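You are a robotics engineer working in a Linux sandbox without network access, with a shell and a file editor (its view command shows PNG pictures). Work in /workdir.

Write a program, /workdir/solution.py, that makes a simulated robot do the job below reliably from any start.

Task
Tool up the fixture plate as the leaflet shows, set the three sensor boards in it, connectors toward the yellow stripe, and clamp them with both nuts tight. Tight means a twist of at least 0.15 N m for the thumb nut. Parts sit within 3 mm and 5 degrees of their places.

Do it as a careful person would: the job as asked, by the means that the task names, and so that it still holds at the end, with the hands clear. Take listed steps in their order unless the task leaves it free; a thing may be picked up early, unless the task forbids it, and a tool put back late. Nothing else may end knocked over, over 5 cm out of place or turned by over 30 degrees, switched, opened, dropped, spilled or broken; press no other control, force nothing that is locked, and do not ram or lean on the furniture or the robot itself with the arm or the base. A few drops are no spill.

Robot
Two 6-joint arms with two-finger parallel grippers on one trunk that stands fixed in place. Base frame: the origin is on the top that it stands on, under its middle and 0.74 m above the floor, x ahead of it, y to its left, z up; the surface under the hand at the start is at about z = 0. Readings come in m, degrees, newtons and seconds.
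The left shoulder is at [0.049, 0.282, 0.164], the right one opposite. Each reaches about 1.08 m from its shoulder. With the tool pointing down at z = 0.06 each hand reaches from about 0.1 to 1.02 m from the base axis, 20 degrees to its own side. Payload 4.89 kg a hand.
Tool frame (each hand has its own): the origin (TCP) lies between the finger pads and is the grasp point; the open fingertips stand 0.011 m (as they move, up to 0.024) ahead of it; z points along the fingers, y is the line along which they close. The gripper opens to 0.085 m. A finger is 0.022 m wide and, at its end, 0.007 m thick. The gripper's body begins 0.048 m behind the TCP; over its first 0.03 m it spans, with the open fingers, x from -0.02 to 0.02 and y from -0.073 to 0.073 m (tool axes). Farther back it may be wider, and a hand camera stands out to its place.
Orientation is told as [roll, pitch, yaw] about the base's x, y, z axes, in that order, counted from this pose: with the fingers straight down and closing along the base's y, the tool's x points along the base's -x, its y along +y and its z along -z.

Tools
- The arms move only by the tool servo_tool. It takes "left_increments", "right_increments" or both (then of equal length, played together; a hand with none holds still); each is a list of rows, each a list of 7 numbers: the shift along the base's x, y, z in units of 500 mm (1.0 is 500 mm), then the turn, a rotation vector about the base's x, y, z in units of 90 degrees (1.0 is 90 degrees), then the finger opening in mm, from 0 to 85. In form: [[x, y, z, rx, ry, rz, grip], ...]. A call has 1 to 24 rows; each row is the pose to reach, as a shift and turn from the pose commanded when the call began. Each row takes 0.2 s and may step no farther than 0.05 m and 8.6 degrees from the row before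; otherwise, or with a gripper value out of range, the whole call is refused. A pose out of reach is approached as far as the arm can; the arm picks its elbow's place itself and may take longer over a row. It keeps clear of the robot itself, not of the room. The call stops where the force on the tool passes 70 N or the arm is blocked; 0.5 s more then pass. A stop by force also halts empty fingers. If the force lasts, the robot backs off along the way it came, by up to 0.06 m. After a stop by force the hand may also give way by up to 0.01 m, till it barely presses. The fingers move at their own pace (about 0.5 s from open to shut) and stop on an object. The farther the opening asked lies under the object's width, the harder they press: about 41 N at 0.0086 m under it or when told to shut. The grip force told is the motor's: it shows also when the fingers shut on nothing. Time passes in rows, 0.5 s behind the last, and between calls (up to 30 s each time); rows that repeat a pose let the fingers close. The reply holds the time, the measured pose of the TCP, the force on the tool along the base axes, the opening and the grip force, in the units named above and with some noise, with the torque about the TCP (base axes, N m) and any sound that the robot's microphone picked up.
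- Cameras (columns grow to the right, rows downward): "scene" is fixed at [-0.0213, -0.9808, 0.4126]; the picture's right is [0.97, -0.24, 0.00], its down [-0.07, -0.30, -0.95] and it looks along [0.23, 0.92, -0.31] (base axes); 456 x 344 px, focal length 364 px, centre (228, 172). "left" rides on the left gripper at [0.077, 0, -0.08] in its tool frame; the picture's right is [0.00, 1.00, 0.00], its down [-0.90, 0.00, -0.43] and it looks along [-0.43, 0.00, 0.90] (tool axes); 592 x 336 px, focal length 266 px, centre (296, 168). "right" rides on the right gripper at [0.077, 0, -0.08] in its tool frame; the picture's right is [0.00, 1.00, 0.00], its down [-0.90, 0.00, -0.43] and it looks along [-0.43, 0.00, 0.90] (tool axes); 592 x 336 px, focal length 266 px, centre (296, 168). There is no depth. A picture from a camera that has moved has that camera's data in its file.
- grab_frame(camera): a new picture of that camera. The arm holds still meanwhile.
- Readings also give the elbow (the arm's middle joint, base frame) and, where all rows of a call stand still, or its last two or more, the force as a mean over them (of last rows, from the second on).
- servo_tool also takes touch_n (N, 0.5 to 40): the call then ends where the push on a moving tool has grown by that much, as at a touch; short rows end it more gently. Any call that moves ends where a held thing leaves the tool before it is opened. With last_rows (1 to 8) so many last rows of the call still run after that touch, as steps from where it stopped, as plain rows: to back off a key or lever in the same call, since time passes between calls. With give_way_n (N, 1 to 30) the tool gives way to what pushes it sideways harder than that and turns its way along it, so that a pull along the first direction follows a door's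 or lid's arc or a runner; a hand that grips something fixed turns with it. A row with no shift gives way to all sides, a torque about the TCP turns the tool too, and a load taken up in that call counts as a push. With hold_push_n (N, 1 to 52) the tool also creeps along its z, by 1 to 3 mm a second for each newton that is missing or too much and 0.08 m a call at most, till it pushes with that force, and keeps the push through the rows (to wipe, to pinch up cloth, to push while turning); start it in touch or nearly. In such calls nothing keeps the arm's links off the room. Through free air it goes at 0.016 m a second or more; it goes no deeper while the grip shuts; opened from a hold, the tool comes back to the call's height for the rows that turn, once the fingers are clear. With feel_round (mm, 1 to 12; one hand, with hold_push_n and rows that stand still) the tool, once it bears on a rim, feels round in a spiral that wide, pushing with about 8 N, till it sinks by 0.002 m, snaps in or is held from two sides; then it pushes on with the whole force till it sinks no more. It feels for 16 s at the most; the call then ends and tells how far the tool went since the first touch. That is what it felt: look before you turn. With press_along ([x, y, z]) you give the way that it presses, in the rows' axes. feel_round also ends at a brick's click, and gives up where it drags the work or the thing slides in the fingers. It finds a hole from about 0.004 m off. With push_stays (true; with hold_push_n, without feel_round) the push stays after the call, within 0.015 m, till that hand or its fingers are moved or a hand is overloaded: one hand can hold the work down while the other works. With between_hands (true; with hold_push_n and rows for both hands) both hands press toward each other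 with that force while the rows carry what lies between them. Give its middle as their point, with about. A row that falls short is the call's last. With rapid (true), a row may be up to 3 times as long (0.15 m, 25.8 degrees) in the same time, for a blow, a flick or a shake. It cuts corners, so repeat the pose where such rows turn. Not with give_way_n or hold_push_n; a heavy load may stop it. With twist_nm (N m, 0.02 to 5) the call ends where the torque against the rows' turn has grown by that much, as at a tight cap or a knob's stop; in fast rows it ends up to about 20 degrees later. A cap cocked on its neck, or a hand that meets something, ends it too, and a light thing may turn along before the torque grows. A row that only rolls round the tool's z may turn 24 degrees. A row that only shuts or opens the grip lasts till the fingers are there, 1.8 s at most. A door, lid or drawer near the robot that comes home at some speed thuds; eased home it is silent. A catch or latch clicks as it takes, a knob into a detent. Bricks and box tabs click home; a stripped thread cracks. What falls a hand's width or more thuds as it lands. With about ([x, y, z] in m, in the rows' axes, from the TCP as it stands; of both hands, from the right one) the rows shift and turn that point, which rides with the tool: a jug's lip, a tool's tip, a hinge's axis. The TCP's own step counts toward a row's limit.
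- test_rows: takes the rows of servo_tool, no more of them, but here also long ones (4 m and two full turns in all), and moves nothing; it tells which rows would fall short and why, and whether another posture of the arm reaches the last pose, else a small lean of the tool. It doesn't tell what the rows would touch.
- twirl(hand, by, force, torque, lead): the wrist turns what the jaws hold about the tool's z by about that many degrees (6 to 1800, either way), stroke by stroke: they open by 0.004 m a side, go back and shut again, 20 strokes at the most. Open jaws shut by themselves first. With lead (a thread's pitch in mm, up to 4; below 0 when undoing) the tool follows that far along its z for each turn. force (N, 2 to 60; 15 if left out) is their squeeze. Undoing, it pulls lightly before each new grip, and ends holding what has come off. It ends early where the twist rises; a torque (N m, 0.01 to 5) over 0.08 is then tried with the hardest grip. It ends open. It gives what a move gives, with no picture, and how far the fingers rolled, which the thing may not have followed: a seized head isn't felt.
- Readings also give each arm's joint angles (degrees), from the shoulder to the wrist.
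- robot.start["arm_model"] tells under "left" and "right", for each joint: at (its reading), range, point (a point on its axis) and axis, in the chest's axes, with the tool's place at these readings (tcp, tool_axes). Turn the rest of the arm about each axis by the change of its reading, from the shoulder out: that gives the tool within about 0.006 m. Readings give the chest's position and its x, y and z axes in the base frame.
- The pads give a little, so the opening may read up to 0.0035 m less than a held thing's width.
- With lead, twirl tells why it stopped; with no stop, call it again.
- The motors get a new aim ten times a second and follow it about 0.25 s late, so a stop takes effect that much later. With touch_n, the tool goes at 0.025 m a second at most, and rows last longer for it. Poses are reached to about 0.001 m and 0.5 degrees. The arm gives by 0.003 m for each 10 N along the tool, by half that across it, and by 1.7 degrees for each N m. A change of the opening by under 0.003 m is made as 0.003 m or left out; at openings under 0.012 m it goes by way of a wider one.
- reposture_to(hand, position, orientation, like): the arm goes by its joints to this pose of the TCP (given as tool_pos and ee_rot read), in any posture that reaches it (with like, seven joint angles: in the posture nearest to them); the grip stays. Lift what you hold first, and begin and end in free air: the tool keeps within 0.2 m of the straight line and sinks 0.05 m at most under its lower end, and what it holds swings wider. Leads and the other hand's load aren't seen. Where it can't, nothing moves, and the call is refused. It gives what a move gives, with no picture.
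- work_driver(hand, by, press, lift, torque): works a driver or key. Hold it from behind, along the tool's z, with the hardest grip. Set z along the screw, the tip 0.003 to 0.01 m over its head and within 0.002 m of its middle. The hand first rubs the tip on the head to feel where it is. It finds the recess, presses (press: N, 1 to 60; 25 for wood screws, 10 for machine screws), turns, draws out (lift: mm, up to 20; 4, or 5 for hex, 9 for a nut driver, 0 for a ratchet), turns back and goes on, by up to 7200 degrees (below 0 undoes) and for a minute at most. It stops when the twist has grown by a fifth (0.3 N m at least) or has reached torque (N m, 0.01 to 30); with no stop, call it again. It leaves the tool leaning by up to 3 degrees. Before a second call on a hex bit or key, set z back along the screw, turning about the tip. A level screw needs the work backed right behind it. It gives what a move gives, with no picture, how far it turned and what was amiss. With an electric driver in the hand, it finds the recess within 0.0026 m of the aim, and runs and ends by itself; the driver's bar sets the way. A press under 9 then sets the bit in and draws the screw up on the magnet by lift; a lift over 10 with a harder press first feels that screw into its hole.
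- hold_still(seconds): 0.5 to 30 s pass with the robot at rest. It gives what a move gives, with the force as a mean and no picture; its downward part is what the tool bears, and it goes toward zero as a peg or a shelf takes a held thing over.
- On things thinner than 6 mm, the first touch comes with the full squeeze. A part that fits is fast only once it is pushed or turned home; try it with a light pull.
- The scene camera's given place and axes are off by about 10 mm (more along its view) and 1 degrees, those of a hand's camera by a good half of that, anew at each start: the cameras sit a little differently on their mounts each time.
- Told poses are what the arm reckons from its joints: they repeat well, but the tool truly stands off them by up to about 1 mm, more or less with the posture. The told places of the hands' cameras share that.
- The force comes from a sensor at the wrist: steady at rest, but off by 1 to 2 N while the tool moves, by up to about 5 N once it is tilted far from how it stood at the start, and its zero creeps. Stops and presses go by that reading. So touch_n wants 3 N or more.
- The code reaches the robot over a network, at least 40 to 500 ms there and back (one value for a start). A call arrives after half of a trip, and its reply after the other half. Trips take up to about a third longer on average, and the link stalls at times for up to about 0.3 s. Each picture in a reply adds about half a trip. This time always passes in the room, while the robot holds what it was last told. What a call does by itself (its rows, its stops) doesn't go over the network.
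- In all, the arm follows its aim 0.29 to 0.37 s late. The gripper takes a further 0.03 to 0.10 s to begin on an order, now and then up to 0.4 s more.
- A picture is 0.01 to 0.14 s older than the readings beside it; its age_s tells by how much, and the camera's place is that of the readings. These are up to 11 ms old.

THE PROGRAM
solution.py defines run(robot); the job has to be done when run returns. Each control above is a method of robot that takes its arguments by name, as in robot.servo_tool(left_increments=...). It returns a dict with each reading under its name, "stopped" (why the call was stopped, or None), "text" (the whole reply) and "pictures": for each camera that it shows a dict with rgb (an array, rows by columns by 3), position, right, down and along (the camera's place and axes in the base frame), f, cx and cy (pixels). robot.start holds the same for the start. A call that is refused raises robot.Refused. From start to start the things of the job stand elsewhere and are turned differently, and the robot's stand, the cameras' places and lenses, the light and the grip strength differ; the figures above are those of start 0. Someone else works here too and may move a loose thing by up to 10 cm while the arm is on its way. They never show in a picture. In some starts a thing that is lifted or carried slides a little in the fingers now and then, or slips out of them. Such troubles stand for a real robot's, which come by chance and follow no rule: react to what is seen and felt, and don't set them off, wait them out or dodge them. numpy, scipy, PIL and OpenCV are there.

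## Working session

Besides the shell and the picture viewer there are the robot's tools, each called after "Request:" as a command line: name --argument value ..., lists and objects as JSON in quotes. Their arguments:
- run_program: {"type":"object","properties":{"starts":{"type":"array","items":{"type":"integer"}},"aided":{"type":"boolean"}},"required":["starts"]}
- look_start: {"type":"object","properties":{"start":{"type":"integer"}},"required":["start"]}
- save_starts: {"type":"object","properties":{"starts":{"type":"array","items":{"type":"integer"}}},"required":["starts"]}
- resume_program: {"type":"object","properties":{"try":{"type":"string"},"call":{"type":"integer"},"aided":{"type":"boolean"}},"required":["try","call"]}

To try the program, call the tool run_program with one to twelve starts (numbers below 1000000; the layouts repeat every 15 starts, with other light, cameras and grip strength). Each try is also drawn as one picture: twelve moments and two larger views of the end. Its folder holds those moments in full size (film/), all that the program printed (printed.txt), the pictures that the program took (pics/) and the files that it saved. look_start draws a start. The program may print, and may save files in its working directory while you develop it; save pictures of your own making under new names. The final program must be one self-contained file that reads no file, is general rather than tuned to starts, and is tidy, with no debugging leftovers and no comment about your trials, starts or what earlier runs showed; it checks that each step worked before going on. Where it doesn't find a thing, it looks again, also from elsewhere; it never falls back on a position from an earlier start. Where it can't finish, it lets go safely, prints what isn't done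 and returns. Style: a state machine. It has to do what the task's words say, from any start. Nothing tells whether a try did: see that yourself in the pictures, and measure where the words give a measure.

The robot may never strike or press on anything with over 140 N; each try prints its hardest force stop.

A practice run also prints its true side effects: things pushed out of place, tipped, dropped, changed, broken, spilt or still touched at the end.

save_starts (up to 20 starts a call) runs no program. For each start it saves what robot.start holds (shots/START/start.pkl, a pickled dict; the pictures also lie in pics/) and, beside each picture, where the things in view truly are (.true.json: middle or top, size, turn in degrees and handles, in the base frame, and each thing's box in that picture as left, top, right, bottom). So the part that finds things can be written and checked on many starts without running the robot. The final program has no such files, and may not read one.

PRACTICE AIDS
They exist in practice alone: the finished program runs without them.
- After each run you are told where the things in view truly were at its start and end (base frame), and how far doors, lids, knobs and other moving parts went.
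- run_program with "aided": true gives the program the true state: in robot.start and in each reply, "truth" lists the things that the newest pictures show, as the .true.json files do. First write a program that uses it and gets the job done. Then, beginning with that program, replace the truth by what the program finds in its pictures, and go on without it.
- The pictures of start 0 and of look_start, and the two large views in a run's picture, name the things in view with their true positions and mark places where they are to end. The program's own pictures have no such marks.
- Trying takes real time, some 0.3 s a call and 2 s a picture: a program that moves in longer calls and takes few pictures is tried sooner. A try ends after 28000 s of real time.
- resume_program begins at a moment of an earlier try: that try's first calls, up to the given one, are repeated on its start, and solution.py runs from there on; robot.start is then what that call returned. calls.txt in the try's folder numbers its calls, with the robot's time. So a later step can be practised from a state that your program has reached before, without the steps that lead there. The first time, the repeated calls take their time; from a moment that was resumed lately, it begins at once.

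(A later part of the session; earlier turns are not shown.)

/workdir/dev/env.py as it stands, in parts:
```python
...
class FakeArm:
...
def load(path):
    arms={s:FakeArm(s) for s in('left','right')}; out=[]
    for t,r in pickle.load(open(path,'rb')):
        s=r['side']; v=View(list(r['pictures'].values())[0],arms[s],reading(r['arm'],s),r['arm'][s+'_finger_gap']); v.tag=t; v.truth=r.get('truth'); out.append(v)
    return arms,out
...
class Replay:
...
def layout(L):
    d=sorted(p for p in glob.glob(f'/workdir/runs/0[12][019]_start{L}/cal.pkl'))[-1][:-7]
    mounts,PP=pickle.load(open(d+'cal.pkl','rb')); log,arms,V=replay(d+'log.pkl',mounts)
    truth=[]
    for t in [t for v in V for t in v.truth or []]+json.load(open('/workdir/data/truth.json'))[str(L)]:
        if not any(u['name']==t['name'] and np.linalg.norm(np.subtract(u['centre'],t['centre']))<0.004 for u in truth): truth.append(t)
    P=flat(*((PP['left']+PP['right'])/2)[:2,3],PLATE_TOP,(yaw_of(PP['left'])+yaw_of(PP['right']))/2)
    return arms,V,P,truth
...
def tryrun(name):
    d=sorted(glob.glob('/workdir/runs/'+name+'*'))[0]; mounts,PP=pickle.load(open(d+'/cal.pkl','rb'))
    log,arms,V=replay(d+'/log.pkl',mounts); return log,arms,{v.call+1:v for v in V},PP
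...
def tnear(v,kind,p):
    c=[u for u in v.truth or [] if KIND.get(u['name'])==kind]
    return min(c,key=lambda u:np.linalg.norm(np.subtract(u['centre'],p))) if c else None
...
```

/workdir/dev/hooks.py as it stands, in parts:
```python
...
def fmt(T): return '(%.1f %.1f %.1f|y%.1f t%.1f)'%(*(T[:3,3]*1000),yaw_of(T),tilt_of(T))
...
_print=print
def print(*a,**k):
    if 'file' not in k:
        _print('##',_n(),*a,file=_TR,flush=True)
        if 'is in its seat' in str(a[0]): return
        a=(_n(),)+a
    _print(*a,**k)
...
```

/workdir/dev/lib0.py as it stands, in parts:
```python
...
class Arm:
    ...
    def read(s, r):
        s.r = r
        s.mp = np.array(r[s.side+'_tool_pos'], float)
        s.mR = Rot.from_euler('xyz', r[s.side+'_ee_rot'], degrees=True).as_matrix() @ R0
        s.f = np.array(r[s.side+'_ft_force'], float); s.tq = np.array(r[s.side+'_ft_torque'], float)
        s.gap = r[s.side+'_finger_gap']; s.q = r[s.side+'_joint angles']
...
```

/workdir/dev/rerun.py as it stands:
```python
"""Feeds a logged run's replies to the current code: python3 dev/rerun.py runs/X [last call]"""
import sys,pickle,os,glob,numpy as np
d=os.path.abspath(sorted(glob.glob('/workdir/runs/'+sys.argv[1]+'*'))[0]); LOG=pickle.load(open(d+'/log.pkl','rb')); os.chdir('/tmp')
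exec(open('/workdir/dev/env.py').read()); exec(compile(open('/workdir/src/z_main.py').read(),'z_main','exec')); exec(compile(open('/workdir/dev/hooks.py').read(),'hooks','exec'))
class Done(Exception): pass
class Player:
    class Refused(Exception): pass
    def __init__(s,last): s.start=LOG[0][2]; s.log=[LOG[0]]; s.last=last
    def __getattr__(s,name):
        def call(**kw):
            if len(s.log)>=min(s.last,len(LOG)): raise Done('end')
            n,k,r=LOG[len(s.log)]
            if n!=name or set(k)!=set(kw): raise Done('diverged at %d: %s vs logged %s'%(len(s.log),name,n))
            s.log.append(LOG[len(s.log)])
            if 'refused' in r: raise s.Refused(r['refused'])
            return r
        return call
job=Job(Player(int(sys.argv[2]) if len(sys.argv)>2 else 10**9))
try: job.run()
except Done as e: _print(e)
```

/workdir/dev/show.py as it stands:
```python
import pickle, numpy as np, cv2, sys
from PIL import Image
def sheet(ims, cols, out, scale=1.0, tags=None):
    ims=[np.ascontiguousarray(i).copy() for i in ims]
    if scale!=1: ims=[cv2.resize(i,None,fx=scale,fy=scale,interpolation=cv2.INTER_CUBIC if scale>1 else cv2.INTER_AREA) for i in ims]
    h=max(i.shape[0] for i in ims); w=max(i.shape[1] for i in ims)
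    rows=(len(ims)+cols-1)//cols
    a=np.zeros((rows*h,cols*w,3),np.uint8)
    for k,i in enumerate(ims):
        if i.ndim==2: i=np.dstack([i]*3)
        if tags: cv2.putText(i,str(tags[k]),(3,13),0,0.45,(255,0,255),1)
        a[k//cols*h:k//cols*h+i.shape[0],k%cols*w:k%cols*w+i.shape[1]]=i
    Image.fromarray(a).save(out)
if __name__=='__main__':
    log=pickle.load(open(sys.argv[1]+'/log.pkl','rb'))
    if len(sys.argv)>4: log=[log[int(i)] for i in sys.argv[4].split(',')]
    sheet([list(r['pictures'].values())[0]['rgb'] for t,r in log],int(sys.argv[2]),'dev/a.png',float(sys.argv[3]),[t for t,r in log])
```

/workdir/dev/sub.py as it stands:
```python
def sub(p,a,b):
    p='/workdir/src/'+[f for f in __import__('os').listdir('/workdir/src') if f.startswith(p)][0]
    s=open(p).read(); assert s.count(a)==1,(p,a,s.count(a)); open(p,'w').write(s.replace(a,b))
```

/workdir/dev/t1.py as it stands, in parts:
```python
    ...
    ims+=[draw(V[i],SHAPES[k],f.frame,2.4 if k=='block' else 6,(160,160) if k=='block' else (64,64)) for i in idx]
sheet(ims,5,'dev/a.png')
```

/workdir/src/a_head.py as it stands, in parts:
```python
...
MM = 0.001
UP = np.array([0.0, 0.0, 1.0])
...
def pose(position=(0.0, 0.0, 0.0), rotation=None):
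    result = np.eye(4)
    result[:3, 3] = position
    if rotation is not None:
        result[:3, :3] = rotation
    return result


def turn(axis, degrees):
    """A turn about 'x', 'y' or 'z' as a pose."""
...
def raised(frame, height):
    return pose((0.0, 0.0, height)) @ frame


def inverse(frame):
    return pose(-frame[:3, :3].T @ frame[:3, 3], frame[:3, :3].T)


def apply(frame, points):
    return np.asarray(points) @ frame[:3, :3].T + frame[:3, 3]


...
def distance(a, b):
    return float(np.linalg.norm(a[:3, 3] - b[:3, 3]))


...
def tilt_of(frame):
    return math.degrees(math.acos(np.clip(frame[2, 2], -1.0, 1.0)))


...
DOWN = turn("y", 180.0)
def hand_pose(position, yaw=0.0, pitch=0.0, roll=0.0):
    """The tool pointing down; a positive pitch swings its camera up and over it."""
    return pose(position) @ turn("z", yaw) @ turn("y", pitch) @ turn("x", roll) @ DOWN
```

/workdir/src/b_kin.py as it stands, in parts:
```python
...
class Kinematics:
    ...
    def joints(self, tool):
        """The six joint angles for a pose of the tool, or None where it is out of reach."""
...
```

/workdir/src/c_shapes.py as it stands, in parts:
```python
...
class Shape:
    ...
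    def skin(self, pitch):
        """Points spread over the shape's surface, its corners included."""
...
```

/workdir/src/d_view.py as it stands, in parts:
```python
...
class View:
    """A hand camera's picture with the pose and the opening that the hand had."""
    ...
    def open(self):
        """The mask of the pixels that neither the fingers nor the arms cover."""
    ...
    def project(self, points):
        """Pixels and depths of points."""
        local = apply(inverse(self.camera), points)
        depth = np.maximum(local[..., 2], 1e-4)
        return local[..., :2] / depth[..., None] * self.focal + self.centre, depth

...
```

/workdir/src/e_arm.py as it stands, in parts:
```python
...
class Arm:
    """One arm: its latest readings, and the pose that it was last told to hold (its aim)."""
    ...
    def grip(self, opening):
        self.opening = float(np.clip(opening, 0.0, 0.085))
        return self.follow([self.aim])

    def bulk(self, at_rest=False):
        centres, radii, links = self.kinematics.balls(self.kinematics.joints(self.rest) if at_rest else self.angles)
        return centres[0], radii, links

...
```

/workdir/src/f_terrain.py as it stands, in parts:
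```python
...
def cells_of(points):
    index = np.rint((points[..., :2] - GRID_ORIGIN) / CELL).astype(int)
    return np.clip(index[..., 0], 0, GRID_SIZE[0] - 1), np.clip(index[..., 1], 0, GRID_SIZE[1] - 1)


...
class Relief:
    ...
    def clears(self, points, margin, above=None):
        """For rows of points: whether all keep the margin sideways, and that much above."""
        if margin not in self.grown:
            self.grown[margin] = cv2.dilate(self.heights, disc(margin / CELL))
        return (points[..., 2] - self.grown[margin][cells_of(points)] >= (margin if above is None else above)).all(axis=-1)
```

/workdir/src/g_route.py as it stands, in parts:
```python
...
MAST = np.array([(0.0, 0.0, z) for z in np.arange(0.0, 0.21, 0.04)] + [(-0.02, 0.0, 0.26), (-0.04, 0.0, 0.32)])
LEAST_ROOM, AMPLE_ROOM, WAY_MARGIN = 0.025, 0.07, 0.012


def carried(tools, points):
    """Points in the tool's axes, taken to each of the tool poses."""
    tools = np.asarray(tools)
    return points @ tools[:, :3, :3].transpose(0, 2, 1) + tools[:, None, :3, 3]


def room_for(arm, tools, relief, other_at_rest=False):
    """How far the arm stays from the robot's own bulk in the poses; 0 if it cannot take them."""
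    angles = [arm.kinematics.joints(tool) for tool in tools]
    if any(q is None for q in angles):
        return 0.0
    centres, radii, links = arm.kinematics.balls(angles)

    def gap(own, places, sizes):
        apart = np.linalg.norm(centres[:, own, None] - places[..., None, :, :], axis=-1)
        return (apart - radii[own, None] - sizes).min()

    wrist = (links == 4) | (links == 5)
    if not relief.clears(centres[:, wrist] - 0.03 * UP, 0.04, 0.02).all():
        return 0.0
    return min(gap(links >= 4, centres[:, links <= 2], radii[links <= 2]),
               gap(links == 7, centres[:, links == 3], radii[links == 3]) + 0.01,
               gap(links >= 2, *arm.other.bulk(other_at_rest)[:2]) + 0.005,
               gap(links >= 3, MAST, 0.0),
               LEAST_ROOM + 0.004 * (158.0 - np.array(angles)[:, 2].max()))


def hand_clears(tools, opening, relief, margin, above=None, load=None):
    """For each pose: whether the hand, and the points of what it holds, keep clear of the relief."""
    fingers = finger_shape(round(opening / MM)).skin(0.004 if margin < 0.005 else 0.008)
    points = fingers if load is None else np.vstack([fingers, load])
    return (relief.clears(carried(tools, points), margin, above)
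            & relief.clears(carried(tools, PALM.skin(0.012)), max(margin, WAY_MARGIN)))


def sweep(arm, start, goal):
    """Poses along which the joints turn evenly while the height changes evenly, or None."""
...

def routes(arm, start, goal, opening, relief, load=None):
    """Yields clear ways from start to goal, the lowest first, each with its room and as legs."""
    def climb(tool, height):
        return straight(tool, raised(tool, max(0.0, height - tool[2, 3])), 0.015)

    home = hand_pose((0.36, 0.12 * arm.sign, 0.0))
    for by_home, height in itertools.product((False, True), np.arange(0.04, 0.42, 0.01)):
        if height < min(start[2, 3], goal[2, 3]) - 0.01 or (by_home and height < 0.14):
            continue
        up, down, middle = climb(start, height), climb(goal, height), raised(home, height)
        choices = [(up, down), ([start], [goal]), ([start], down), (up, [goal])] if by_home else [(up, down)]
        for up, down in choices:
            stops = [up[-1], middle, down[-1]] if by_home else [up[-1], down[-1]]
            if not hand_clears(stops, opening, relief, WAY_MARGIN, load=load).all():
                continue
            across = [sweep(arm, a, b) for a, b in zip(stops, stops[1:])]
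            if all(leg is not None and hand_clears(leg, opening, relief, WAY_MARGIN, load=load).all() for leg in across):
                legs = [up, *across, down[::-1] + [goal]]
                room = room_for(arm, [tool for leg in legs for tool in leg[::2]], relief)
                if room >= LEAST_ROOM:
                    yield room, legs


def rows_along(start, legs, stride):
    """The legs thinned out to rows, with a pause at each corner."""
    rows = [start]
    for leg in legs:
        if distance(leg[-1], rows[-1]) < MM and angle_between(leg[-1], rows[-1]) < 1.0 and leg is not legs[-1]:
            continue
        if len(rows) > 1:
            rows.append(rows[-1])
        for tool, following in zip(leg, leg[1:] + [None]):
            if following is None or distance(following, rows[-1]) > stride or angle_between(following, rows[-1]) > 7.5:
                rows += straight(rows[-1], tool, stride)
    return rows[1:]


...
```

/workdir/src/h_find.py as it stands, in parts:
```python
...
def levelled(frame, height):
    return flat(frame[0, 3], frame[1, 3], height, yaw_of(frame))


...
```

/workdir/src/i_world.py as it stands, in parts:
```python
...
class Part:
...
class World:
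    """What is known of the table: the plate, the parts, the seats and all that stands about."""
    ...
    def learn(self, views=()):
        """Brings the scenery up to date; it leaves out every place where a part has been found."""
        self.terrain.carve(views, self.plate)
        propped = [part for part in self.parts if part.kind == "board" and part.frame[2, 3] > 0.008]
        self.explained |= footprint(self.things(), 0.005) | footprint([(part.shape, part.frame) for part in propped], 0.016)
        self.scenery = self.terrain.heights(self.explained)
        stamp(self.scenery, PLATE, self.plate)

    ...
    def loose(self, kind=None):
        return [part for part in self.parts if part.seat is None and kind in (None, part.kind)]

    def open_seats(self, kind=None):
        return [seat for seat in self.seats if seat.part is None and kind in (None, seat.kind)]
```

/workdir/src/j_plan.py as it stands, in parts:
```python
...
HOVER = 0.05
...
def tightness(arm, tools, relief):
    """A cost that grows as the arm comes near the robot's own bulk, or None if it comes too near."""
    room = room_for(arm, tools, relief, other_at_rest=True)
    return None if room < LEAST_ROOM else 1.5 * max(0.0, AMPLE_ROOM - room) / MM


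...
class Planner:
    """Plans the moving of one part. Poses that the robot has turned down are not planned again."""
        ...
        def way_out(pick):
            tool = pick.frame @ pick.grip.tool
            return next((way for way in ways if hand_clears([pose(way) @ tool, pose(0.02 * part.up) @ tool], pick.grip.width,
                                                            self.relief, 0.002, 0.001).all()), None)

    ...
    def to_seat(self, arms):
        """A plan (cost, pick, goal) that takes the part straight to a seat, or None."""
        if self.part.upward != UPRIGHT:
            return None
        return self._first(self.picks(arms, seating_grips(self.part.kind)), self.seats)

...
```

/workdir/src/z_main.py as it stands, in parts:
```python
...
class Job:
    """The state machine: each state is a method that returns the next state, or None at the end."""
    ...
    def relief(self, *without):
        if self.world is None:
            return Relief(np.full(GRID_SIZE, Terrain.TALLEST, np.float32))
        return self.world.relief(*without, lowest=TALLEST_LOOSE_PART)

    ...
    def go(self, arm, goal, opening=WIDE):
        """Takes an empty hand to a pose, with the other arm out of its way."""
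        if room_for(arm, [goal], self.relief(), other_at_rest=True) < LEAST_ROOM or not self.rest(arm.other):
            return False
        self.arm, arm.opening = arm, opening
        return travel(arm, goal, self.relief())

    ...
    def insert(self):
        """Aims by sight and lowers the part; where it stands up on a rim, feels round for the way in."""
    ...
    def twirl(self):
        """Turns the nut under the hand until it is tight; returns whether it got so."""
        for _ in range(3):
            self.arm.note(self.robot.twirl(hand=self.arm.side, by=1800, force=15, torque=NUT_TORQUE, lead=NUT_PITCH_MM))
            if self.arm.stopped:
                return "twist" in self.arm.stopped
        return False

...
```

```bash
cd /workdir && awk '{n=($1=="##")?$2:$1} n>=80 && n<=160' runs/024_start18/trace.txt | cut -c1-230 | grep -v "sits True\|release\|verify"; echo; awk '{n=($1=="##")?$2:$1} n>=154 && n<=190' runs/024_start19/trace.txt | cut -c1-200 | head -20
```

```text
85 calibrate 3.8s 
85 take_stock 16.7s nut(233.6 -593.5 0.0|y-0.0 t0.0) block(404.5 121.9 -0.1|y65.4 t0.0) bar(387.7 -153.2 -0.1|y168.8 t0.0) pin(363.1 -502.9 0.0|y0.0 t0.0) block(283.5 409.2 0.0|y81.3 t0.0) block(361.9 256.6 0.2|y7.3 t0.0) block(19
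85 choose  pin (271.9 -320.7 0.0|y-0.0 t0.0) left w14 o24 lean0 c0+0 -> SEAT (254.7 -172.2 32.0|y59.9 t0.0)
87     measure_loose 1 views sup 0.93 n 31 [1.1 0.9 0.0|-0.0 0.0 0.0]
87 approach  
89     lower [-0.4 -0.2 -0.2|0.2 0.1 0.0] [-0.7 -0.5  0.5] 
90 grasp  gap 13.6 F [-0.9 -0.6  1.2] 
92 carry  gap 13.6 F [-0.6  0.2  0.5] 
93     measure_held sup 0.84 n 10 [-0.3 0.0 -0.1|-0.0 -0.0 0.0]
93     plate_offset sup 0.94 n 90 [0.3 0.2 0.0|0.0 0.0 -0.2]
95     lower [0.2 -0.1 -0.1|0.1 0.1 -0.2] [-0.6  0.4  1.6] stopped in row 9 (left hand): 
95 insert  gap 13.6 F [-0.6  0.4  1.6] stopped in row 9 (left hand): the force on the tool changed by as much as was asked; the commanded pose now lies on the row's line, as far along as the tool got
## 98 A pin is in its seat.
98 choose  pin (315.3 -448.4 -0.0|y0.0 t0.0) left w14 o24 lean0 c5+0 -> SEAT (254.9 -90.2 32.0|y74.9 t0.0)
102     measure_loose 1 views sup 0.93 n 31 [-1.1 -0.5 0.0|-0.0 0.0 0.0]
102 approach  
104     lower [-0.0 0.1 -0.0|-0.1 -0.2 0.3] [-0.5  0.3  0.6] 
105 grasp  gap 13.9 F [ 0.1 -0.4  0.8] 
## 106 No way was found to carry a pin.
106 carry  gap 13.9 F [-0.5 -0.6  0.3] 
108 recover 1.1s 
109     lower [0.2 -0.0 0.6|0.2 -0.1 0.3] [-0.6  0.   1.3] stopped in row 9 (left hand): 
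111 set_down  gap 23.6 F [-0.4  0.2 -0.3] 
111 choose  pin (420.0 -290.0 0.0|y75.0 t0.0) left w14 o24 lean0 c0+2 -> SEAT (254.9 -90.2 32.0|y14.9 t0.0)
113     measure_loose 1 views sup 0.91 n 31 [0.1 -0.1 0.0|-0.0 -0.0 -0.0]
113 approach  
115     lower [0.4 -0.0 -0.6|-0.1 0.2 -0.2] [-0.6  0.1  1.1] 
116 grasp  gap 13.9 F [-0.7  0.2  1.5] 
118 carry  gap 13.9 F [-0.4  0.   1.1] 
119     measure_held sup 0.73 n 8 [-0.3 -0.0 -0.2|0.0 -0.0 0.0]
119     plate_offset sup 0.91 n 85 [-0.1 -0.2 0.0|0.0 0.0 -0.3]
121     lower [0.0 0.1 -0.4|0.1 0.1 -0.1] [-0.6 -0.8  0.8] stopped in row 9 (left hand): 
121 insert  gap 13.9 F [-0.6 -0.8  0.8] stopped in row 9 (left hand): the force on the tool changed by as much as was asked; the commanded pose now lies on the row's line, as far along as the tool got
## 124 A pin is in its seat.
124 choose  pin (363.1 -502.9 0.0|y0.0 t0.0) right w14 o24 lean0 c29+0 -> SEAT (255.1 -8.2 32.0|y74.9 t0.0)
131     measure_loose 1 views sup 0.89 n 31 [-0.2 -0.6 0.0|-0.0 0.0 -0.0]
131 approach  
133     lower [0.5 -0.3 -0.0|0.1 -0.0 0.2] [ 0.2 -0.2  0.2] 
134 grasp  gap 13.9 F [ 0.1 -0.2  0.7] 
138 carry  gap 13.9 F [0.2 0.  0.1] 
139     measure_held sup 0.97 n 11 [0.5 -0.0 0.1|0.0 0.1 -0.0]
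139     plate_offset sup 0.90 n 84 [0.5 0.7 0.0|0.0 0.0 0.2]
141     lower [-0.1 -0.5 0.1|0.1 0.1 -0.1] [0.  0.  0.8] stopped in row 9 (right hand):
141 insert  gap 13.9 F [0.  0.  0.8] stopped in row 9 (right hand): the force on the tool changed by as much as was asked; the commanded pose now lies on the row's line, as far along as the tool got
## 144 A pin is in its seat.
144 choose  
146     sits False sup 0.82 n 19 [0.2 0.2 -7.2|0.1 0.0 0.2]
153 audit  
153 choose  block (452.0 390.1 0.1|y-172.5 t0.0) right w60 o69 lean0 c2+3 -> SEAT (302.2 -172.3 42.0|y179.9 t0.0)
156     measure_loose 1 views sup 0.06 n 5 NONE
## 156 A block does not show under the hand.
156 approach  
156 inspect 2.4s 
156 choose  block (452.0 390.1 0.1|y-172.5 t0.0) right w60 o69 lean0 c0+3 -> SEAT (302.2 -172.3 42.0|y179.9 t0.0)
158     measure_loose 1 views sup 0.08 n 8 NONE
## 158 A block does not show under the hand.
158 approach  
158 inspect 2.4s 
158 choose  block (452.0 390.1 0.1|y-172.5 t0.0) right w60 o69 lean0 c0+3 -> SEAT (302.2 -172.3 42.0|y179.9 t0.0)
160     measure_loose 1 views sup 0.10 n 9 NONE
## 160 A block does not show under the hand.
160 approach  
160 inspect 2.7s 
160 choose  block (452.0 390.1 0.1|y-172.5 t0.0) right w60 o69 lean0 c0+3 -> SEAT (302.2 -172.3 42.0|y179.9 t0.0)

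154 release  
155     sits True sup 0.93 n 84 [0.2 0.4 -0.4|0.2 -0.6 0.3]
## 155 A block is in its seat.
155 verify  
155 choose  block (415.9 332.0 -0.1|y80.9 t0.0) right w60 o69 lean0 c1+4 -> SEAT (257.4 -140.3 42.0|y-0.1 t0.0)
158     measure_loose 1 views sup 0.00 n 0 NONE
## 158 A block does not show under the hand.
158 approach  
169     measure_loose 3 views sup 0.00 n 0 NONE
## 169 A block is not where it was.
169 inspect  
169 choose  
187 search 2.9s block(102.6 -131.4 -0.2|y-152.7 t0.0) bar(252.5 -332.2 -0.0|y91.7 t0.0) block(195.9 218.4 -0.0|y-153.3 t0.0) block(159.6 301.3 0.0|y153.1 t0.0) block(167.6 76.9 0.1|y-49.6 t0.0) board(
187 choose  block (454.5 253.4 -0.1|y74.8 t0.0) right w60 o69 lean0 c4+4 -> SEAT (257.4 -140.3 42.0|y-0.1 t0.0)
190     measure_loose 1 views sup 0.92 n 104 [0.0 0.3 -0.1|0.0 -0.0 0.2]
190 approach  
```

```bash
cd /workdir && cat > dev/a.py <<'E'
import sys; sys.argv=['','024_start18','156']
src=open('/workdir/dev/rerun.py').read()
src=src.replace("job=Job(","""
_tv=travel
def travel(arm,goal,relief,load=None):
    n=len(job.robot.log); r=_tv(arm,goal,relief,load)
    if not r: FAILS.append((n,arm,arm.aim,goal,max(arm.gap,arm.opening),relief,load,arm.other.angles.copy()))
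    return r
FAILS=[]
job=Job(""")
exec(src)
for n,arm,a,g,o,rel,load,oa in FAILS[:1]+FAILS[-3:]:
    arm.other.angles=oa
    _print(n,arm.side,fmt(a),fmt(g),o,'room',room_for(arm,[a],rel),room_for(arm,[g],rel),arm.kinematics.joints(a),arm.kinematics.joints(g))
    _print([ (round(room_for(arm,[raised(a,h)],rel),3),bool(hand_clears([raised(a,h)],o,rel,WAY_MARGIN,load=load)[0])) for h in np.arange(0,0.4,0.04)])
_print(len(FAILS),[f[0] for f in FAILS])
E
python3 dev/a.py 2>&1 | tail -12
```

```text
106 No way was found to carry a pin.
156 A block does not show under the hand.
end
106 left (314.2 -448.9 51.1|y-123.5 t180.0) (254.9 -90.2 90.1|y-63.4 t180.0) 0.0139 room 0.06635461625734626 0.18255682049514688 [ 65.18  71.5   19.37  90.89  90.02 125.14] [ 54.88  16.28 111.44 127.72  90.   129.77]
[(np.float64(0.066), False), (np.float64(0.065), True), (0.0, True), (0.0, True), (0.0, True), (0.0, True), (0.0, True), (0.0, True), (0.0, True), (0.0, True)]
156 right (452.1 390.1 72.0|y9.1 t180.0) (-280.0 -680.0 420.0|y0.0 t180.0) 0.0704 room 0.13514022952442165 0.12227279305391488 [55.62 69.47 20.39 89.88 90.01 48.08] [-160.87  -10.49   88.71   78.21   90.    -20.87]
[(np.float64(0.135), True), (np.float64(0.135), True), (0.0, True), (0.0, True), (0.0, True), (0.0, True), (0.0, True), (0.0, True), (0.0, True), (0.0, True)]
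156 right (452.1 390.1 72.0|y9.1 t180.0) (-280.0 -680.0 420.0|y0.0 t180.0) 0.0704 room 0.13514022952442165 0.12227279305391488 [55.62 69.47 20.39 89.88 90.01 48.08] [-160.87  -10.49   88.71   78.21   90.    -20.87]
[(np.float64(0.135), True), (np.float64(0.135), True), (0.0, True), (0.0, True), (0.0, True), (0.0, True), (0.0, True), (0.0, True), (0.0, True), (0.0, True)]
156 right (452.1 390.1 72.0|y9.1 t180.0) (-280.0 -680.0 420.0|y0.0 t180.0) 0.0704 room 0.13514022952442165 0.12227279305391488 [55.62 69.47 20.39 89.88 90.01 48.08] [-160.87  -10.49   88.71   78.21   90.    -20.87]
[(np.float64(0.135), True), (np.float64(0.135), True), (0.0, True), (0.0, True), (0.0, True), (0.0, True), (0.0, True), (0.0, True), (0.0, True), (0.0, True)]
22 [106, 106, 106, 106, 106, 106, 106, 106, 106, 106, 106, 106, 106, 106, 156, 156, 156, 156, 156, 156, 156, 156]
```

```bash
cd /workdir && cat > dev/mk_samples.py <<'E'
"""Packs the drop samples of run 024 (and older accidental drops) into data/drops.pkl"""
exec(open('/workdir/dev/env.py').read())
out=[]
def pack(v): return dict(rgb=v.rgb,f=v.focal,c=v.centre+0.5,side=v.arm.side,tool=v.tool,gap=v.reply[v.arm.side+'_finger_gap'],bulk=v.robot_bulk,balance=v.balance,mount=v.arm.mount,call=v.call+1)
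for d in sorted(glob.glob('runs/024_*/samples.pkl')):
    name=d.split('/')[1]; log,arms,V,PP=tryrun(name)
    for s in pickle.load(open(d,'rb')):
        n0,n1,n2=s['calls']; s['name']='%s:%d'%(name[9:],n0); s['PP']=PP
        s['wide']=[pack(v) for k,v in V.items() if n0<k<=n1]; s['close']=[pack(v) for k,v in V.items() if n1<k<=n2]
        c=[tnear(v,s['kind'],s['truth']['centre']) for k,v in V.items() if n1<k<=n2]; c=[u for u in c if u]
        if c and np.linalg.norm(np.subtract(c[-1]['centre'],s['truth']['centre']))<0.03: s['truth']=c[-1]
        out.append(s)
    del log,V
pickle.dump(out,open('data/drops.pkl','wb')); print(len(out))
E
cat >> dev/env.py <<'E'
def unpack(p,PP=None):
    a=FakeArm(p['side']); a.mount=p['mount']; a.plate=PP and PP[p['side']]
    v=View(dict(rgb=p['rgb'],f=p['f'],cx=p['c'][0],cy=p['c'][1]),a,p['tool'],p['gap'],p['bulk']); v.balance=p['balance']; v.call=p['call']; return v
def cut(v,p,half=0.04,size=150,im=None):
    px,d=v.project(np.array(p,float)); s=size/2/(half*v.focal/d)
    return cv2.warpAffine(v.rgb if im is None else im,np.array([[s,0,size/2-px[0]*s],[0,s,size/2-px[1]*s]]),(size,size),flags=cv2.INTER_CUBIC)
E
python3 dev/mk_samples.py; cat > dev/a.py <<'E'
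exec(open('/workdir/dev/env.py').read())
S=pickle.load(open('data/drops.pkl','rb')); ims=[];tags=[]
for i,s in enumerate(S):
    print(i,s['name'],s['kind'],s['truth']['centre'],s['truth']['yaw'],s['truth']['tilt'],len(s['wide']),len(s['close']))
    for p in (s['close']+s['wide'])[:2]:
        ims.append(cut(unpack(p),s['truth']['centre'],{'board':0.06,'bar':0.17,'block':0.045}.get(s['kind'],0.03),150)); tags.append('%d %s'%(i,s['kind']))
sheet(ims,10,'dev/a.png',1.0,tags)
E
python3 dev/a.py
```

```text
25
0 16:94 pin [0.261, -0.09, 0.049] 130.0 90 4 5
1 16:138 nut [0.359, -0.192, 0.052] -37.0 3 4 5
2 16:189 nut [0.353, -0.097, 0.052] -47.0 180 4 5
3 16:241 sleeve [0.289, -0.249, 0.052] 50.0 0 4 5
4 16:288 block [0.179, 0.067, 0.011] -111.0 180 4 5
5 16:328 block [0.337, -0.02, 0.053] 9.0 0 4 5
6 16:374 block [0.437, -0.089, 0.011] 55.0 0 4 5
7 19:275 board [0.282, -0.064, 0.067] -97.0 9 4 5
8 19:319 board [0.3, -0.19, 0.056] 4.0 12 4 5
9 19:361 board [0.301, -0.168, 0.057] -135.0 164 4 5
10 19:401 nut [0.307, -0.256, 0.054] -129.0 58 4 5
11 19:448 sleeve [0.359, -0.113, 0.073] 113.0 0 4 5
12 19:528 sleeve [0.392, 0.069, 0.01] -73.0 0 4 5
13 20:312 sleeve [0.259, -0.134, 0.073] 161.0 0 4 5
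14 20:361 nut [0.28, -0.181, 0.055] -20.0 90 4 5
15 20:400 nut [0.301, -0.095, 0.055] -15.0 90 4 5
16 20:446 bar [0.169, -0.136, 0.008] 84.0 180 4 5
17 24:373 nut [0.278, 0.179, 0.072] -83.0 95 4 5
18 24:427 nut [0.278, -0.02, 0.012] 90.0 58 4 5
19 27:214 pin [0.221, -0.181, 0.049] 101.0 90 4 5
20 27:270 pin [0.309, -0.081, 0.049] 70.0 90 4 5
21 27:309 block [0.292, 0.018, 0.053] -134.0 0 4 5
22 27:357 nut [0.297, -0.163, 0.052] 117.0 3 4 5
23 27:411 board [0.244, -0.039, 0.048] -157.0 0 4 5
24 27:450 block [0.439, -0.095, 0.011] 163.0 0 4 5
```

View /workdir/dev/a.png

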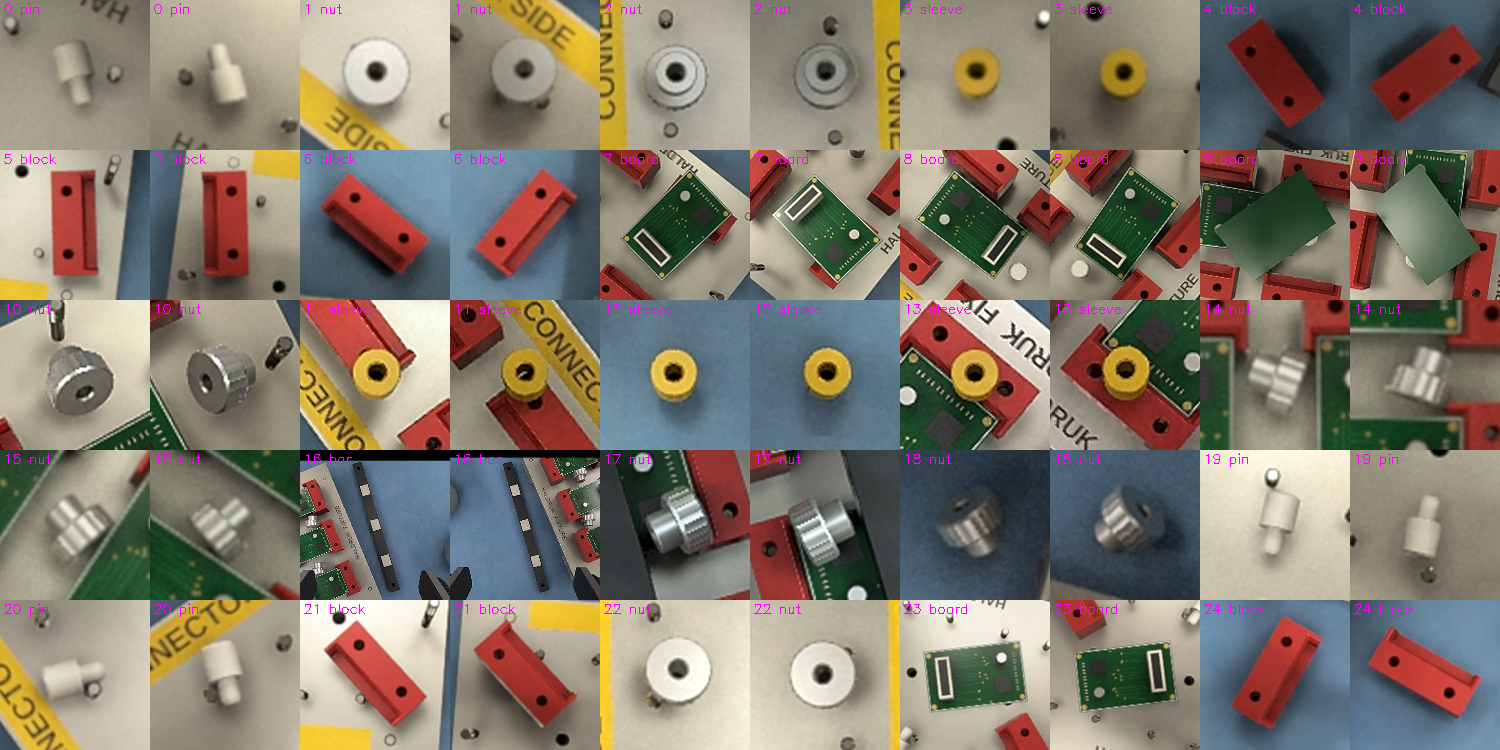

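```bash
cd /workdir && cp -r src data/src_v1 && python3 - <<'E'
s=open('src/g_route.py').read()
a=s.index('def room_for'); b=s.index('def hand_clears')
s=s[:a]+'''def room_for(arm, tools, relief, other_at_rest=False, load=None):
    """For each pose: how far the arm stays from the robot's own bulk and from the ends of its reach.

    It is 0 where the arm cannot take the pose. The points of a load need less room than the arm.
    """
    angles, rooms = [arm.kinematics.joints(tool) for tool in tools], np.zeros(len(tools))
    able = [k for k, q in enumerate(angles) if q is not None]
    if not able:
        return rooms
    angles = np.array([angles[k] for k in able])
    centres, radii, links = arm.kinematics.balls(angles)
    far_centres, far_radii, far_links = arm.other.bulk(other_at_rest)

    def gap(places, sizes, other_places, other_sizes):
        apart = np.linalg.norm(places[:, :, None] - other_places[..., None, :, :], axis=-1)
        return (apart - np.reshape(sizes, (-1, 1)) - other_sizes).min(axis=(1, 2))

    def balls(first, last=7):
        chosen = (links >= first) & (links <= last)
        return centres[:, chosen], radii[chosen]

    gaps = [gap(*balls(4), *balls(0, 2)), gap(*balls(7), *balls(3, 3)) + 0.01,
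            gap(*balls(2), far_centres, far_radii) + 0.005, gap(*balls(3), MAST, 0.0),
            LEAST_ROOM + np.minimum(0.004 * (158.0 - angles[:, 2]), 0.002 * (angles[:, 2] - 12.0))]
    if load is not None:
        points = carried(tools, load[::len(load) // 40 + 1])[able]
        gaps += [gap(points, 0.0, *bulk) + 0.015 for bulk in (balls(1, 3), (far_centres[far_links > 0], far_radii[far_links > 0]))]
    rooms[able] = np.min(gaps, axis=0) * relief.clears(balls(4, 5)[0] - 0.03 * UP, 0.04, 0.02)
    return rooms


'''+s[b:]
a=s.index('def routes'); b=s.index('def rows_along')
s=s[:a]+'''def climb(arm, tool, opening, relief, load):
    """Poses that lead up from a pose, veering off where straight up would be tight for the arm."""
    poses, veers = [tool], [pose(0.02 * turn("z", yaw)[:3, 0]) for yaw in range(0, 360, 45)]
    while poses[-1][2, 3] < CEILING:
        options = [raised(poses[-1], 0.015)]
        rooms = room_for(arm, options, relief, load=load)
        if rooms[0] < AMPLE_ROOM:
            aside = [veer @ options[0] for veer in veers]
            clear = hand_clears(aside, opening, relief, WAY_MARGIN, load=load)
            options, rooms = options + aside, np.append(rooms, (room_for(arm, aside, relief, load=load) - 0.003) * clear)
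        if rooms.max() < LEAST_ROOM:
            break
        poses.append(options[rooms.argmax()])
    return poses


def routes(arm, start, goal, opening, relief, load=None):
    """Yields clear ways from start to goal, the lowest first, each with its room and as legs."""
    def up_to(poses, height):
        return poses[:1 + sum(tool[2, 3] < height - 0.005 for tool in poses)]

    climbs = [climb(arm, tool, opening, relief, load) for tool in (start, goal)]
    lowest = min(start[2, 3], goal[2, 3])
    for detour in [[]] + [[hand_pose((x, y * arm.sign, 0.0), yaw * arm.sign)] for x, y, yaw in DETOURS]:
        for height in np.arange(max(lowest, 0.14), CEILING, 0.06) if detour else np.arange(lowest, max(lowest + MM, CEILING), 0.015):
            up, down = (up_to(poses, height) for poses in climbs)
            stops = [up[-1], *(raised(tool, height) for tool in detour), down[-1]]
            if not hand_clears(stops, opening, relief, WAY_MARGIN, load=load).all():
                continue
            across = [sweep(arm, a, b) for a, b in zip(stops, stops[1:])]
            if all(leg is not None and hand_clears(leg, opening, relief, WAY_MARGIN, load=load).all() for leg in across):
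                legs = [up, *across, down[::-1]]
                room = room_for(arm, [tool for leg in legs for tool in leg[::2]][1:], relief, load=load).min()
                if room >= LEAST_ROOM:
                    yield room, legs


'''+s[b:]
s=s.replace('''LEAST_ROOM, AMPLE_ROOM, WAY_MARGIN = 0.025, 0.07, 0.012
''','''LEAST_ROOM, AMPLE_ROOM, WAY_MARGIN, CEILING = 0.025, 0.07, 0.012, 0.42
# Places by which a way may lead: x, y toward the arm's own side, and the hand's yaw.
DETOURS = ((0.36, 0.12, 0), (0.52, 0.40, 0), (0.30, -0.10, -45), (0.40, 0.70, 45))
''')
open('src/g_route.py','w').write(s)
import sys; sys.path.insert(0,'dev')
from sub import sub
sub('j_','room = room_for(arm, tools, relief, other_at_rest=True)\n','room = room_for(arm, tools, relief, other_at_rest=True).min()\n')
sub('z_','room_for(arm, [goal], self.relief(), other_at_rest=True) <','room_for(arm, [goal], self.relief(), other_at_rest=True)[0] <')
E
cat dev/p.py; cat dev/mock.py; python3 -c "
import pickle; W=pickle.load(open('data/worlds.pkl','rb')); print(type(W),len(W),[type(x) for x in W[0]])"
```

```text
exec(open('/workdir/dev/env.py').read())
import os
WW=pickle.load(open('data/worlds.pkl','rb'))
def world_of(L):
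    arms,V,P,truth=layout(L); w=World(P); w.parts=[Part(k,f) for k,f in WW[L][1]]; w.learn(V); return arms,w
def desc(pick,goal):
    t=pick.frame@pick.grip.tool
    return '%s w%d o%d lean%d c%d+%d%s'%(pick.arm.side[0].upper(),pick.grip.width*1000,pick.opening*1000,tilt_of(t@DOWN),pick.cost,goal.cost,' out%d'%(np.linalg.norm(pick.way_out)*1000) if pick.way_out.any() else '')
for L in map(int,sys.argv[1:]):
    arms,w=world_of(L); A=[arms['left'],arms['right']]; t=time.time(); out=[]; n=0
    while w.open_seats() and n<30:
        n+=1; kind=w.open_seats()[0].kind
        plans=[p for p in (Planner(w,q,[]).to_seat(A) for q in w.loose(kind)) if p]
        if not plans: plans=[p for p in (Planner(w,q,[]).aside(A) for q in w.loose(kind)) if p]
        if not plans:
            out.append('FAIL %s %s'%(kind,[fmt(q.frame) for q in w.loose(kind)])); q=w.loose(kind)[0]; s=w.open_seats()[0]; q.frame=w.plate@s.place; q.seat=s; s.part=q; continue
        c,pick,goal=min(plans,key=lambda p:p[0]); q=pick.part
        if c>40 or goal.seat is None or pick.way_out.any(): out.append('%s(%.2f,%.2f) %s%s'%(kind,*q.frame[:2,3],desc(pick,goal),'' if goal.seat else ' ASIDE(%.2f,%.2f)'%tuple(goal.frame[:2,3])))
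        q.frame=goal.frame; q.seat=goal.seat; A.sort(key=lambda a:a is not pick.arm)
        if goal.seat: goal.seat.part=q
    print(L,'%.0fs'%(time.time()-t),'\n   '.join(out))
# kinematic mock of the robot, serving nearest stored pictures (only for smoke tests)
import pickle, numpy as np
from scipy.spatial.transform import Rotation
class Mock:
    class Refused(Exception): pass
    def __init__(s,ns,L=0):
        s.ns=ns; s.start=pickle.load(open(f'/workdir/shots/{L}/start.pkl','rb')); s.state=dict(s.start); s.n=0
        s.K={k:ns['Kinematics'](s.start,k) for k in('left','right')}
        s.T={k:ns['pose'](s.start[k+'_tool_pos'],Rotation.from_euler('xyz',s.start[k+'_ee_rot'],degrees=True).as_matrix())@ns['DOWN'] for k in s.K}
    def test_rows(s,**kw): return {'text':''}
    def servo_tool(s,**kw):
        s.n+=1
        for k in s.K:
            if k+'_increments' in kw:
                R=np.array(kw[k+'_increments']); d=np.diff(np.vstack([np.zeros(7),R]),axis=0)
                assert len(R)<=24 and np.linalg.norm(d[:,:3],axis=1).max()<=0.1 and np.linalg.norm(d[:,3:6],axis=1).max()*90<=8.6,d
                T=s.T[k]=s.ns['nudged'](s.T[k],R[-1,:6]*([.5]*3+[np.pi/2]*3)); s.state[k+'_tool_pos']=T[:3,3]; s.state[k+'_ee_rot']=Rotation.from_matrix((T@s.ns['DOWN'].T)[:3,:3]).as_euler('xyz',degrees=True)
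                s.state[k+'_joint angles']=np.insert(s.K[k].joints(T),2,0); s.state[k+'_finger_gap']=R[-1,6]/1000
        return dict(s.state,stopped=None)
    def grab_frame(s,camera): return {'pictures':{camera:s.start['pictures'][camera]}}
<class 'dict'> 15 [<class 'numpy.ndarray'>, <class 'list'>, <class 'numpy.ndarray'>, <class 'dict'>]
```

```bash
cd /workdir && cat >> dev/env.py <<'E'
def light_world(L):
    """arms and world of a layout without its pictures"""
    import os
    path=f'/workdir/data/light{L}.pkl'
    if not os.path.exists(path):
        WW=pickle.load(open('/workdir/data/worlds.pkl','rb')); arms,V,P,truth=layout(L); w=World(P); w.parts=[Part(k,f) for k,f in WW[L][1]]; w.learn(V)
        pickle.dump((arms['left'].robot.start,{s:a.mount for s,a in arms.items()},P,WW[L][1],w.scenery,w.table()),open(path,'wb'))
    start,mounts,P,parts,scenery,table=pickle.load(open(path,'rb')); rb=Replay(start); A=[Arm(rb,s) for s in('left','right')]; A[0].other,A[1].other=A[1],A[0]
    for a in A: a.mount=mounts[a.side]; a.plate=P; a.angles=a.kinematics.joints(a.rest); a.aim=a.tool=a.rest
    w=World(P); w.parts=[Part(k,f) for k,f in parts]; w.scenery=scenery; w.table=lambda: table
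    return A,w
E
cat > dev/p.py <<'E'
"""Plans whole jobs offline, routes included: p.py seed layouts...; seed>0 moves parts at random first"""
exec(open('/workdir/dev/env.py').read())
def desc(pick,goal):
    t=pick.frame@pick.grip.tool
    return '%s w%d o%d lean%d c%d+%d%s'%(pick.arm.side[0].upper(),pick.grip.width*1000,pick.opening*1000,tilt_of(t@DOWN),pick.cost,goal.cost,' out%d'%(np.linalg.norm(pick.way_out)*1000) if pick.way_out.any() else '')
seed=int(sys.argv[1]); rng=np.random.default_rng(seed); T=[]
def way(arm,a,b,o,rel,load=None):
    t=time.time(); r=next(routes(arm,a,b,o,rel,load),None); T.append(time.time()-t); return r
for L in map(int,sys.argv[2:]):
    A,w=light_world(L); t=time.time(); out=[]; n=0
    if seed:
        for q in w.parts:
            for _ in range(20):
                f=pose(np.append(rng.uniform(-0.07,0.07,2),0))@levelled(q.frame,0); pts=apply(f,q.shape.skin(0.004))
                if w.relief(q).clears(pts,0.012,0.0).all() and w.table()[cells_of(pts)].all() and pts[:,0].min()>0.0: q.frame=f; break
    while w.open_seats() and n<30:
        n+=1; kind=w.open_seats()[0].kind
        plans=[p for p in (Planner(w,q,[]).to_seat(A) for q in w.loose(kind)) if p]
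        if not plans: plans=[p for p in (Planner(w,q,[]).aside(A) for q in w.loose(kind)) if p]
        if not plans:
            out.append('FAIL %s %s'%(kind,[fmt(q.frame) for q in w.loose(kind)])); q=w.loose(kind)[0]; s=w.open_seats()[0]; q.frame=w.plate@s.place; q.seat=s; s.part=q; continue
        c,pick,goal=min(plans,key=lambda p:p[0]); q=pick.part; arm=pick.arm; tool=pick.frame@pick.grip.tool; rel=w.relief(lowest=0.025); bad=''
        if distance(arm.other.aim,arm.other.rest)>0.01 and not way(arm.other,arm.other.aim,arm.other.rest,0.05,rel): bad+=' NO-REST'
        arm.other.aim=arm.other.rest; hover=pose(HOVER*q.up)@tool
        if not way(arm,arm.aim,hover,pick.opening,rel): bad+=' NO-APPROACH'
        if not way(arm,hover,arm.rest,pick.opening,rel): bad+=' NO-LEAVE'
        end=goal.frame@pick.grip.tool
        if not way(arm,pose(pick.way_out+0.015*q.up)@tool,raised(end,0.012+(goal.seat.entry if goal.seat else 0)),pick.grip.width,w.relief(q,lowest=0.025),apply(inverse(pick.grip.tool),q.shape.skin(0.008))): bad+=' NO-CARRY'
        arm.aim=raised(end,HOVER)
        if bad or c>70 or goal.seat is None: out.append('%s(%.2f,%.2f) %s%s%s'%(kind,*q.frame[:2,3],desc(pick,goal),'' if goal.seat else ' ASIDE',bad))
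        q.frame=goal.frame; q.seat=goal.seat; A.sort(key=lambda a:a is not pick.arm)
        if goal.seat: goal.seat.part=q
    print(L,'%.0fs'%(time.time()-t),' | '.join(out))
print('route time mean %.2f max %.2f'%(np.mean(T),np.max(T)))
E
(python3 dev/p.py 0 0 1 2 3 4 5 6 7 > /tmp/a.txt 2>&1 &  python3 dev/p.py 0 8 9 10 11 12 13 14 > /tmp/b.txt 2>&1; wait); cat /tmp/a.txt /tmp/b.txt
```

```text
0 25s pin(0.06,-0.30) L w14 o24 lean30 c53+4 ASIDE | board(0.18,0.08) R w11 o20 lean0 c21+3 out6 ASIDE | board(0.48,0.05) R w11 o20 lean13 c28+2 ASIDE | board(0.29,0.45) R w11 o20 lean15 c36+3 ASIDE | nut(0.41,-0.06) L w25 o35 lean0 c25+4 ASIDE
1 20s pin(0.58,-0.35) R w14 o24 lean15 c30+8 ASIDE | pin(0.23,-0.58) R w14 o24 lean29 c27+9 ASIDE | board(0.15,0.28) R w32 o42 lean1 c46+48 | sleeve(0.16,-0.61) R w18 o27 lean30 c40+10 ASIDE
2 14s board(0.10,0.28) R w11 o20 lean15 c33+4 ASIDE | sleeve(0.15,-0.38) L w18 o27 lean30 c62+8 ASIDE
3 15s block(0.20,0.42) R w60 o68 lean0 c84+5 | board(0.30,0.11) R w32 o38 lean0 c40+42 | board(0.14,0.24) R w11 o20 lean6 c16+3 ASIDE | nut(0.23,-0.59) R w25 o35 lean29 c36+6 ASIDE
4 13s 
5 15s sleeve(0.21,-0.63) R w18 o27 lean15 c28+11 ASIDE
6 15s board(0.43,-0.11) R w11 o20 lean15 c36+4 out9 ASIDE | sleeve(0.16,-0.46) R w18 o27 lean45 c74+7 ASIDE
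7 13s pin(0.24,-0.50) L w14 o24 lean29 c28+9 ASIDE
route time mean 0.12 max 0.23
8 20s pin(0.24,-0.60) R w14 o24 lean14 c31+10 ASIDE | block(0.50,-0.06) R w60 o69 lean15 c13+3 ASIDE | board(0.50,0.07) L w11 o20 lean1 c16+1 ASIDE | board(0.17,0.02) L w11 o20 lean1 c18+1 ASIDE
9 13s board(0.18,0.25) R w32 o42 lean0 c16+6 out6 ASIDE
10 16s board(0.29,0.42) R w11 o20 lean14 c39+3 ASIDE | board(0.19,0.38) R w11 o20 lean15 c28+4 ASIDE
11 15s nut(0.14,-0.58) R w25 o35 lean29 c29+9 ASIDE
12 18s sleeve(0.29,-0.47) R w18 o27 lean29 c28+3 ASIDE | bar(0.09,-0.29) L w22 o32 lean29 c124+13 ASIDE
13 13s 
14 20s sleeve(0.08,-0.54) R w18 o27 lean45 c56+9 ASIDE | bar(0.34,-0.33) R w22 o30 lean14 c98+6 ASIDE | nut(0.18,-0.39) L w25 o35 lean29 c43+8 ASIDE
route time mean 0.12 max 0.24
```

```bash
cd /workdir && (python3 dev/p.py 1 0 1 2 3 4 5 6 7 8 9 10 11 12 13 14 > /tmp/a.txt 2>&1 &  python3 dev/p.py 2 0 1 2 3 4 5 6 7 8 9 10 11 12 13 14 > /tmp/b.txt 2>&1; wait); cat /tmp/a.txt /tmp/b.txt | tr '|' '\n' | grep -n "FAIL\|NO-\|route\|Error" | cut -c1-200
```

```text
43:route time mean 0.11 max 0.23
80:route time mean 0.11 max 0.22
```

```bash
cd /workdir
cat > dev/a.py <<'E'
exec(open('/workdir/dev/env.py').read())
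S=pickle.load(open('data/drops.pkl','rb'))
print({s['kind']:s['truth']['size'] for s in S})
ims=[]
s=S[16]; v=unpack(s['close'][0]); ims.append(cv2.resize(cut(v,s['truth']['centre'],0.17,340),(500,500),interpolation=cv2.INTER_CUBIC))
for i,k in ((10,0),(17,1),(0,1),(5,0),(9,2)): s=S[i]; ims.append(cut(unpack(s['close'][k]),s['truth']['centre'],{'board':0.06,'block':0.04}.get(s['kind'],0.022),500))
sheet(ims,3,'dev/a.png')
E
python3 dev/a.py
```

```text
{'pin': [0.014, 0.014, 0.024], 'nut': [0.026, 0.026, 0.02], 'sleeve': [0.018, 0.018, 0.019], 'block': [0.06, 0.026, 0.021], 'board': [0.05, 0.08, 0.012], 'bar': [0.302, 0.022, 0.015]}
```

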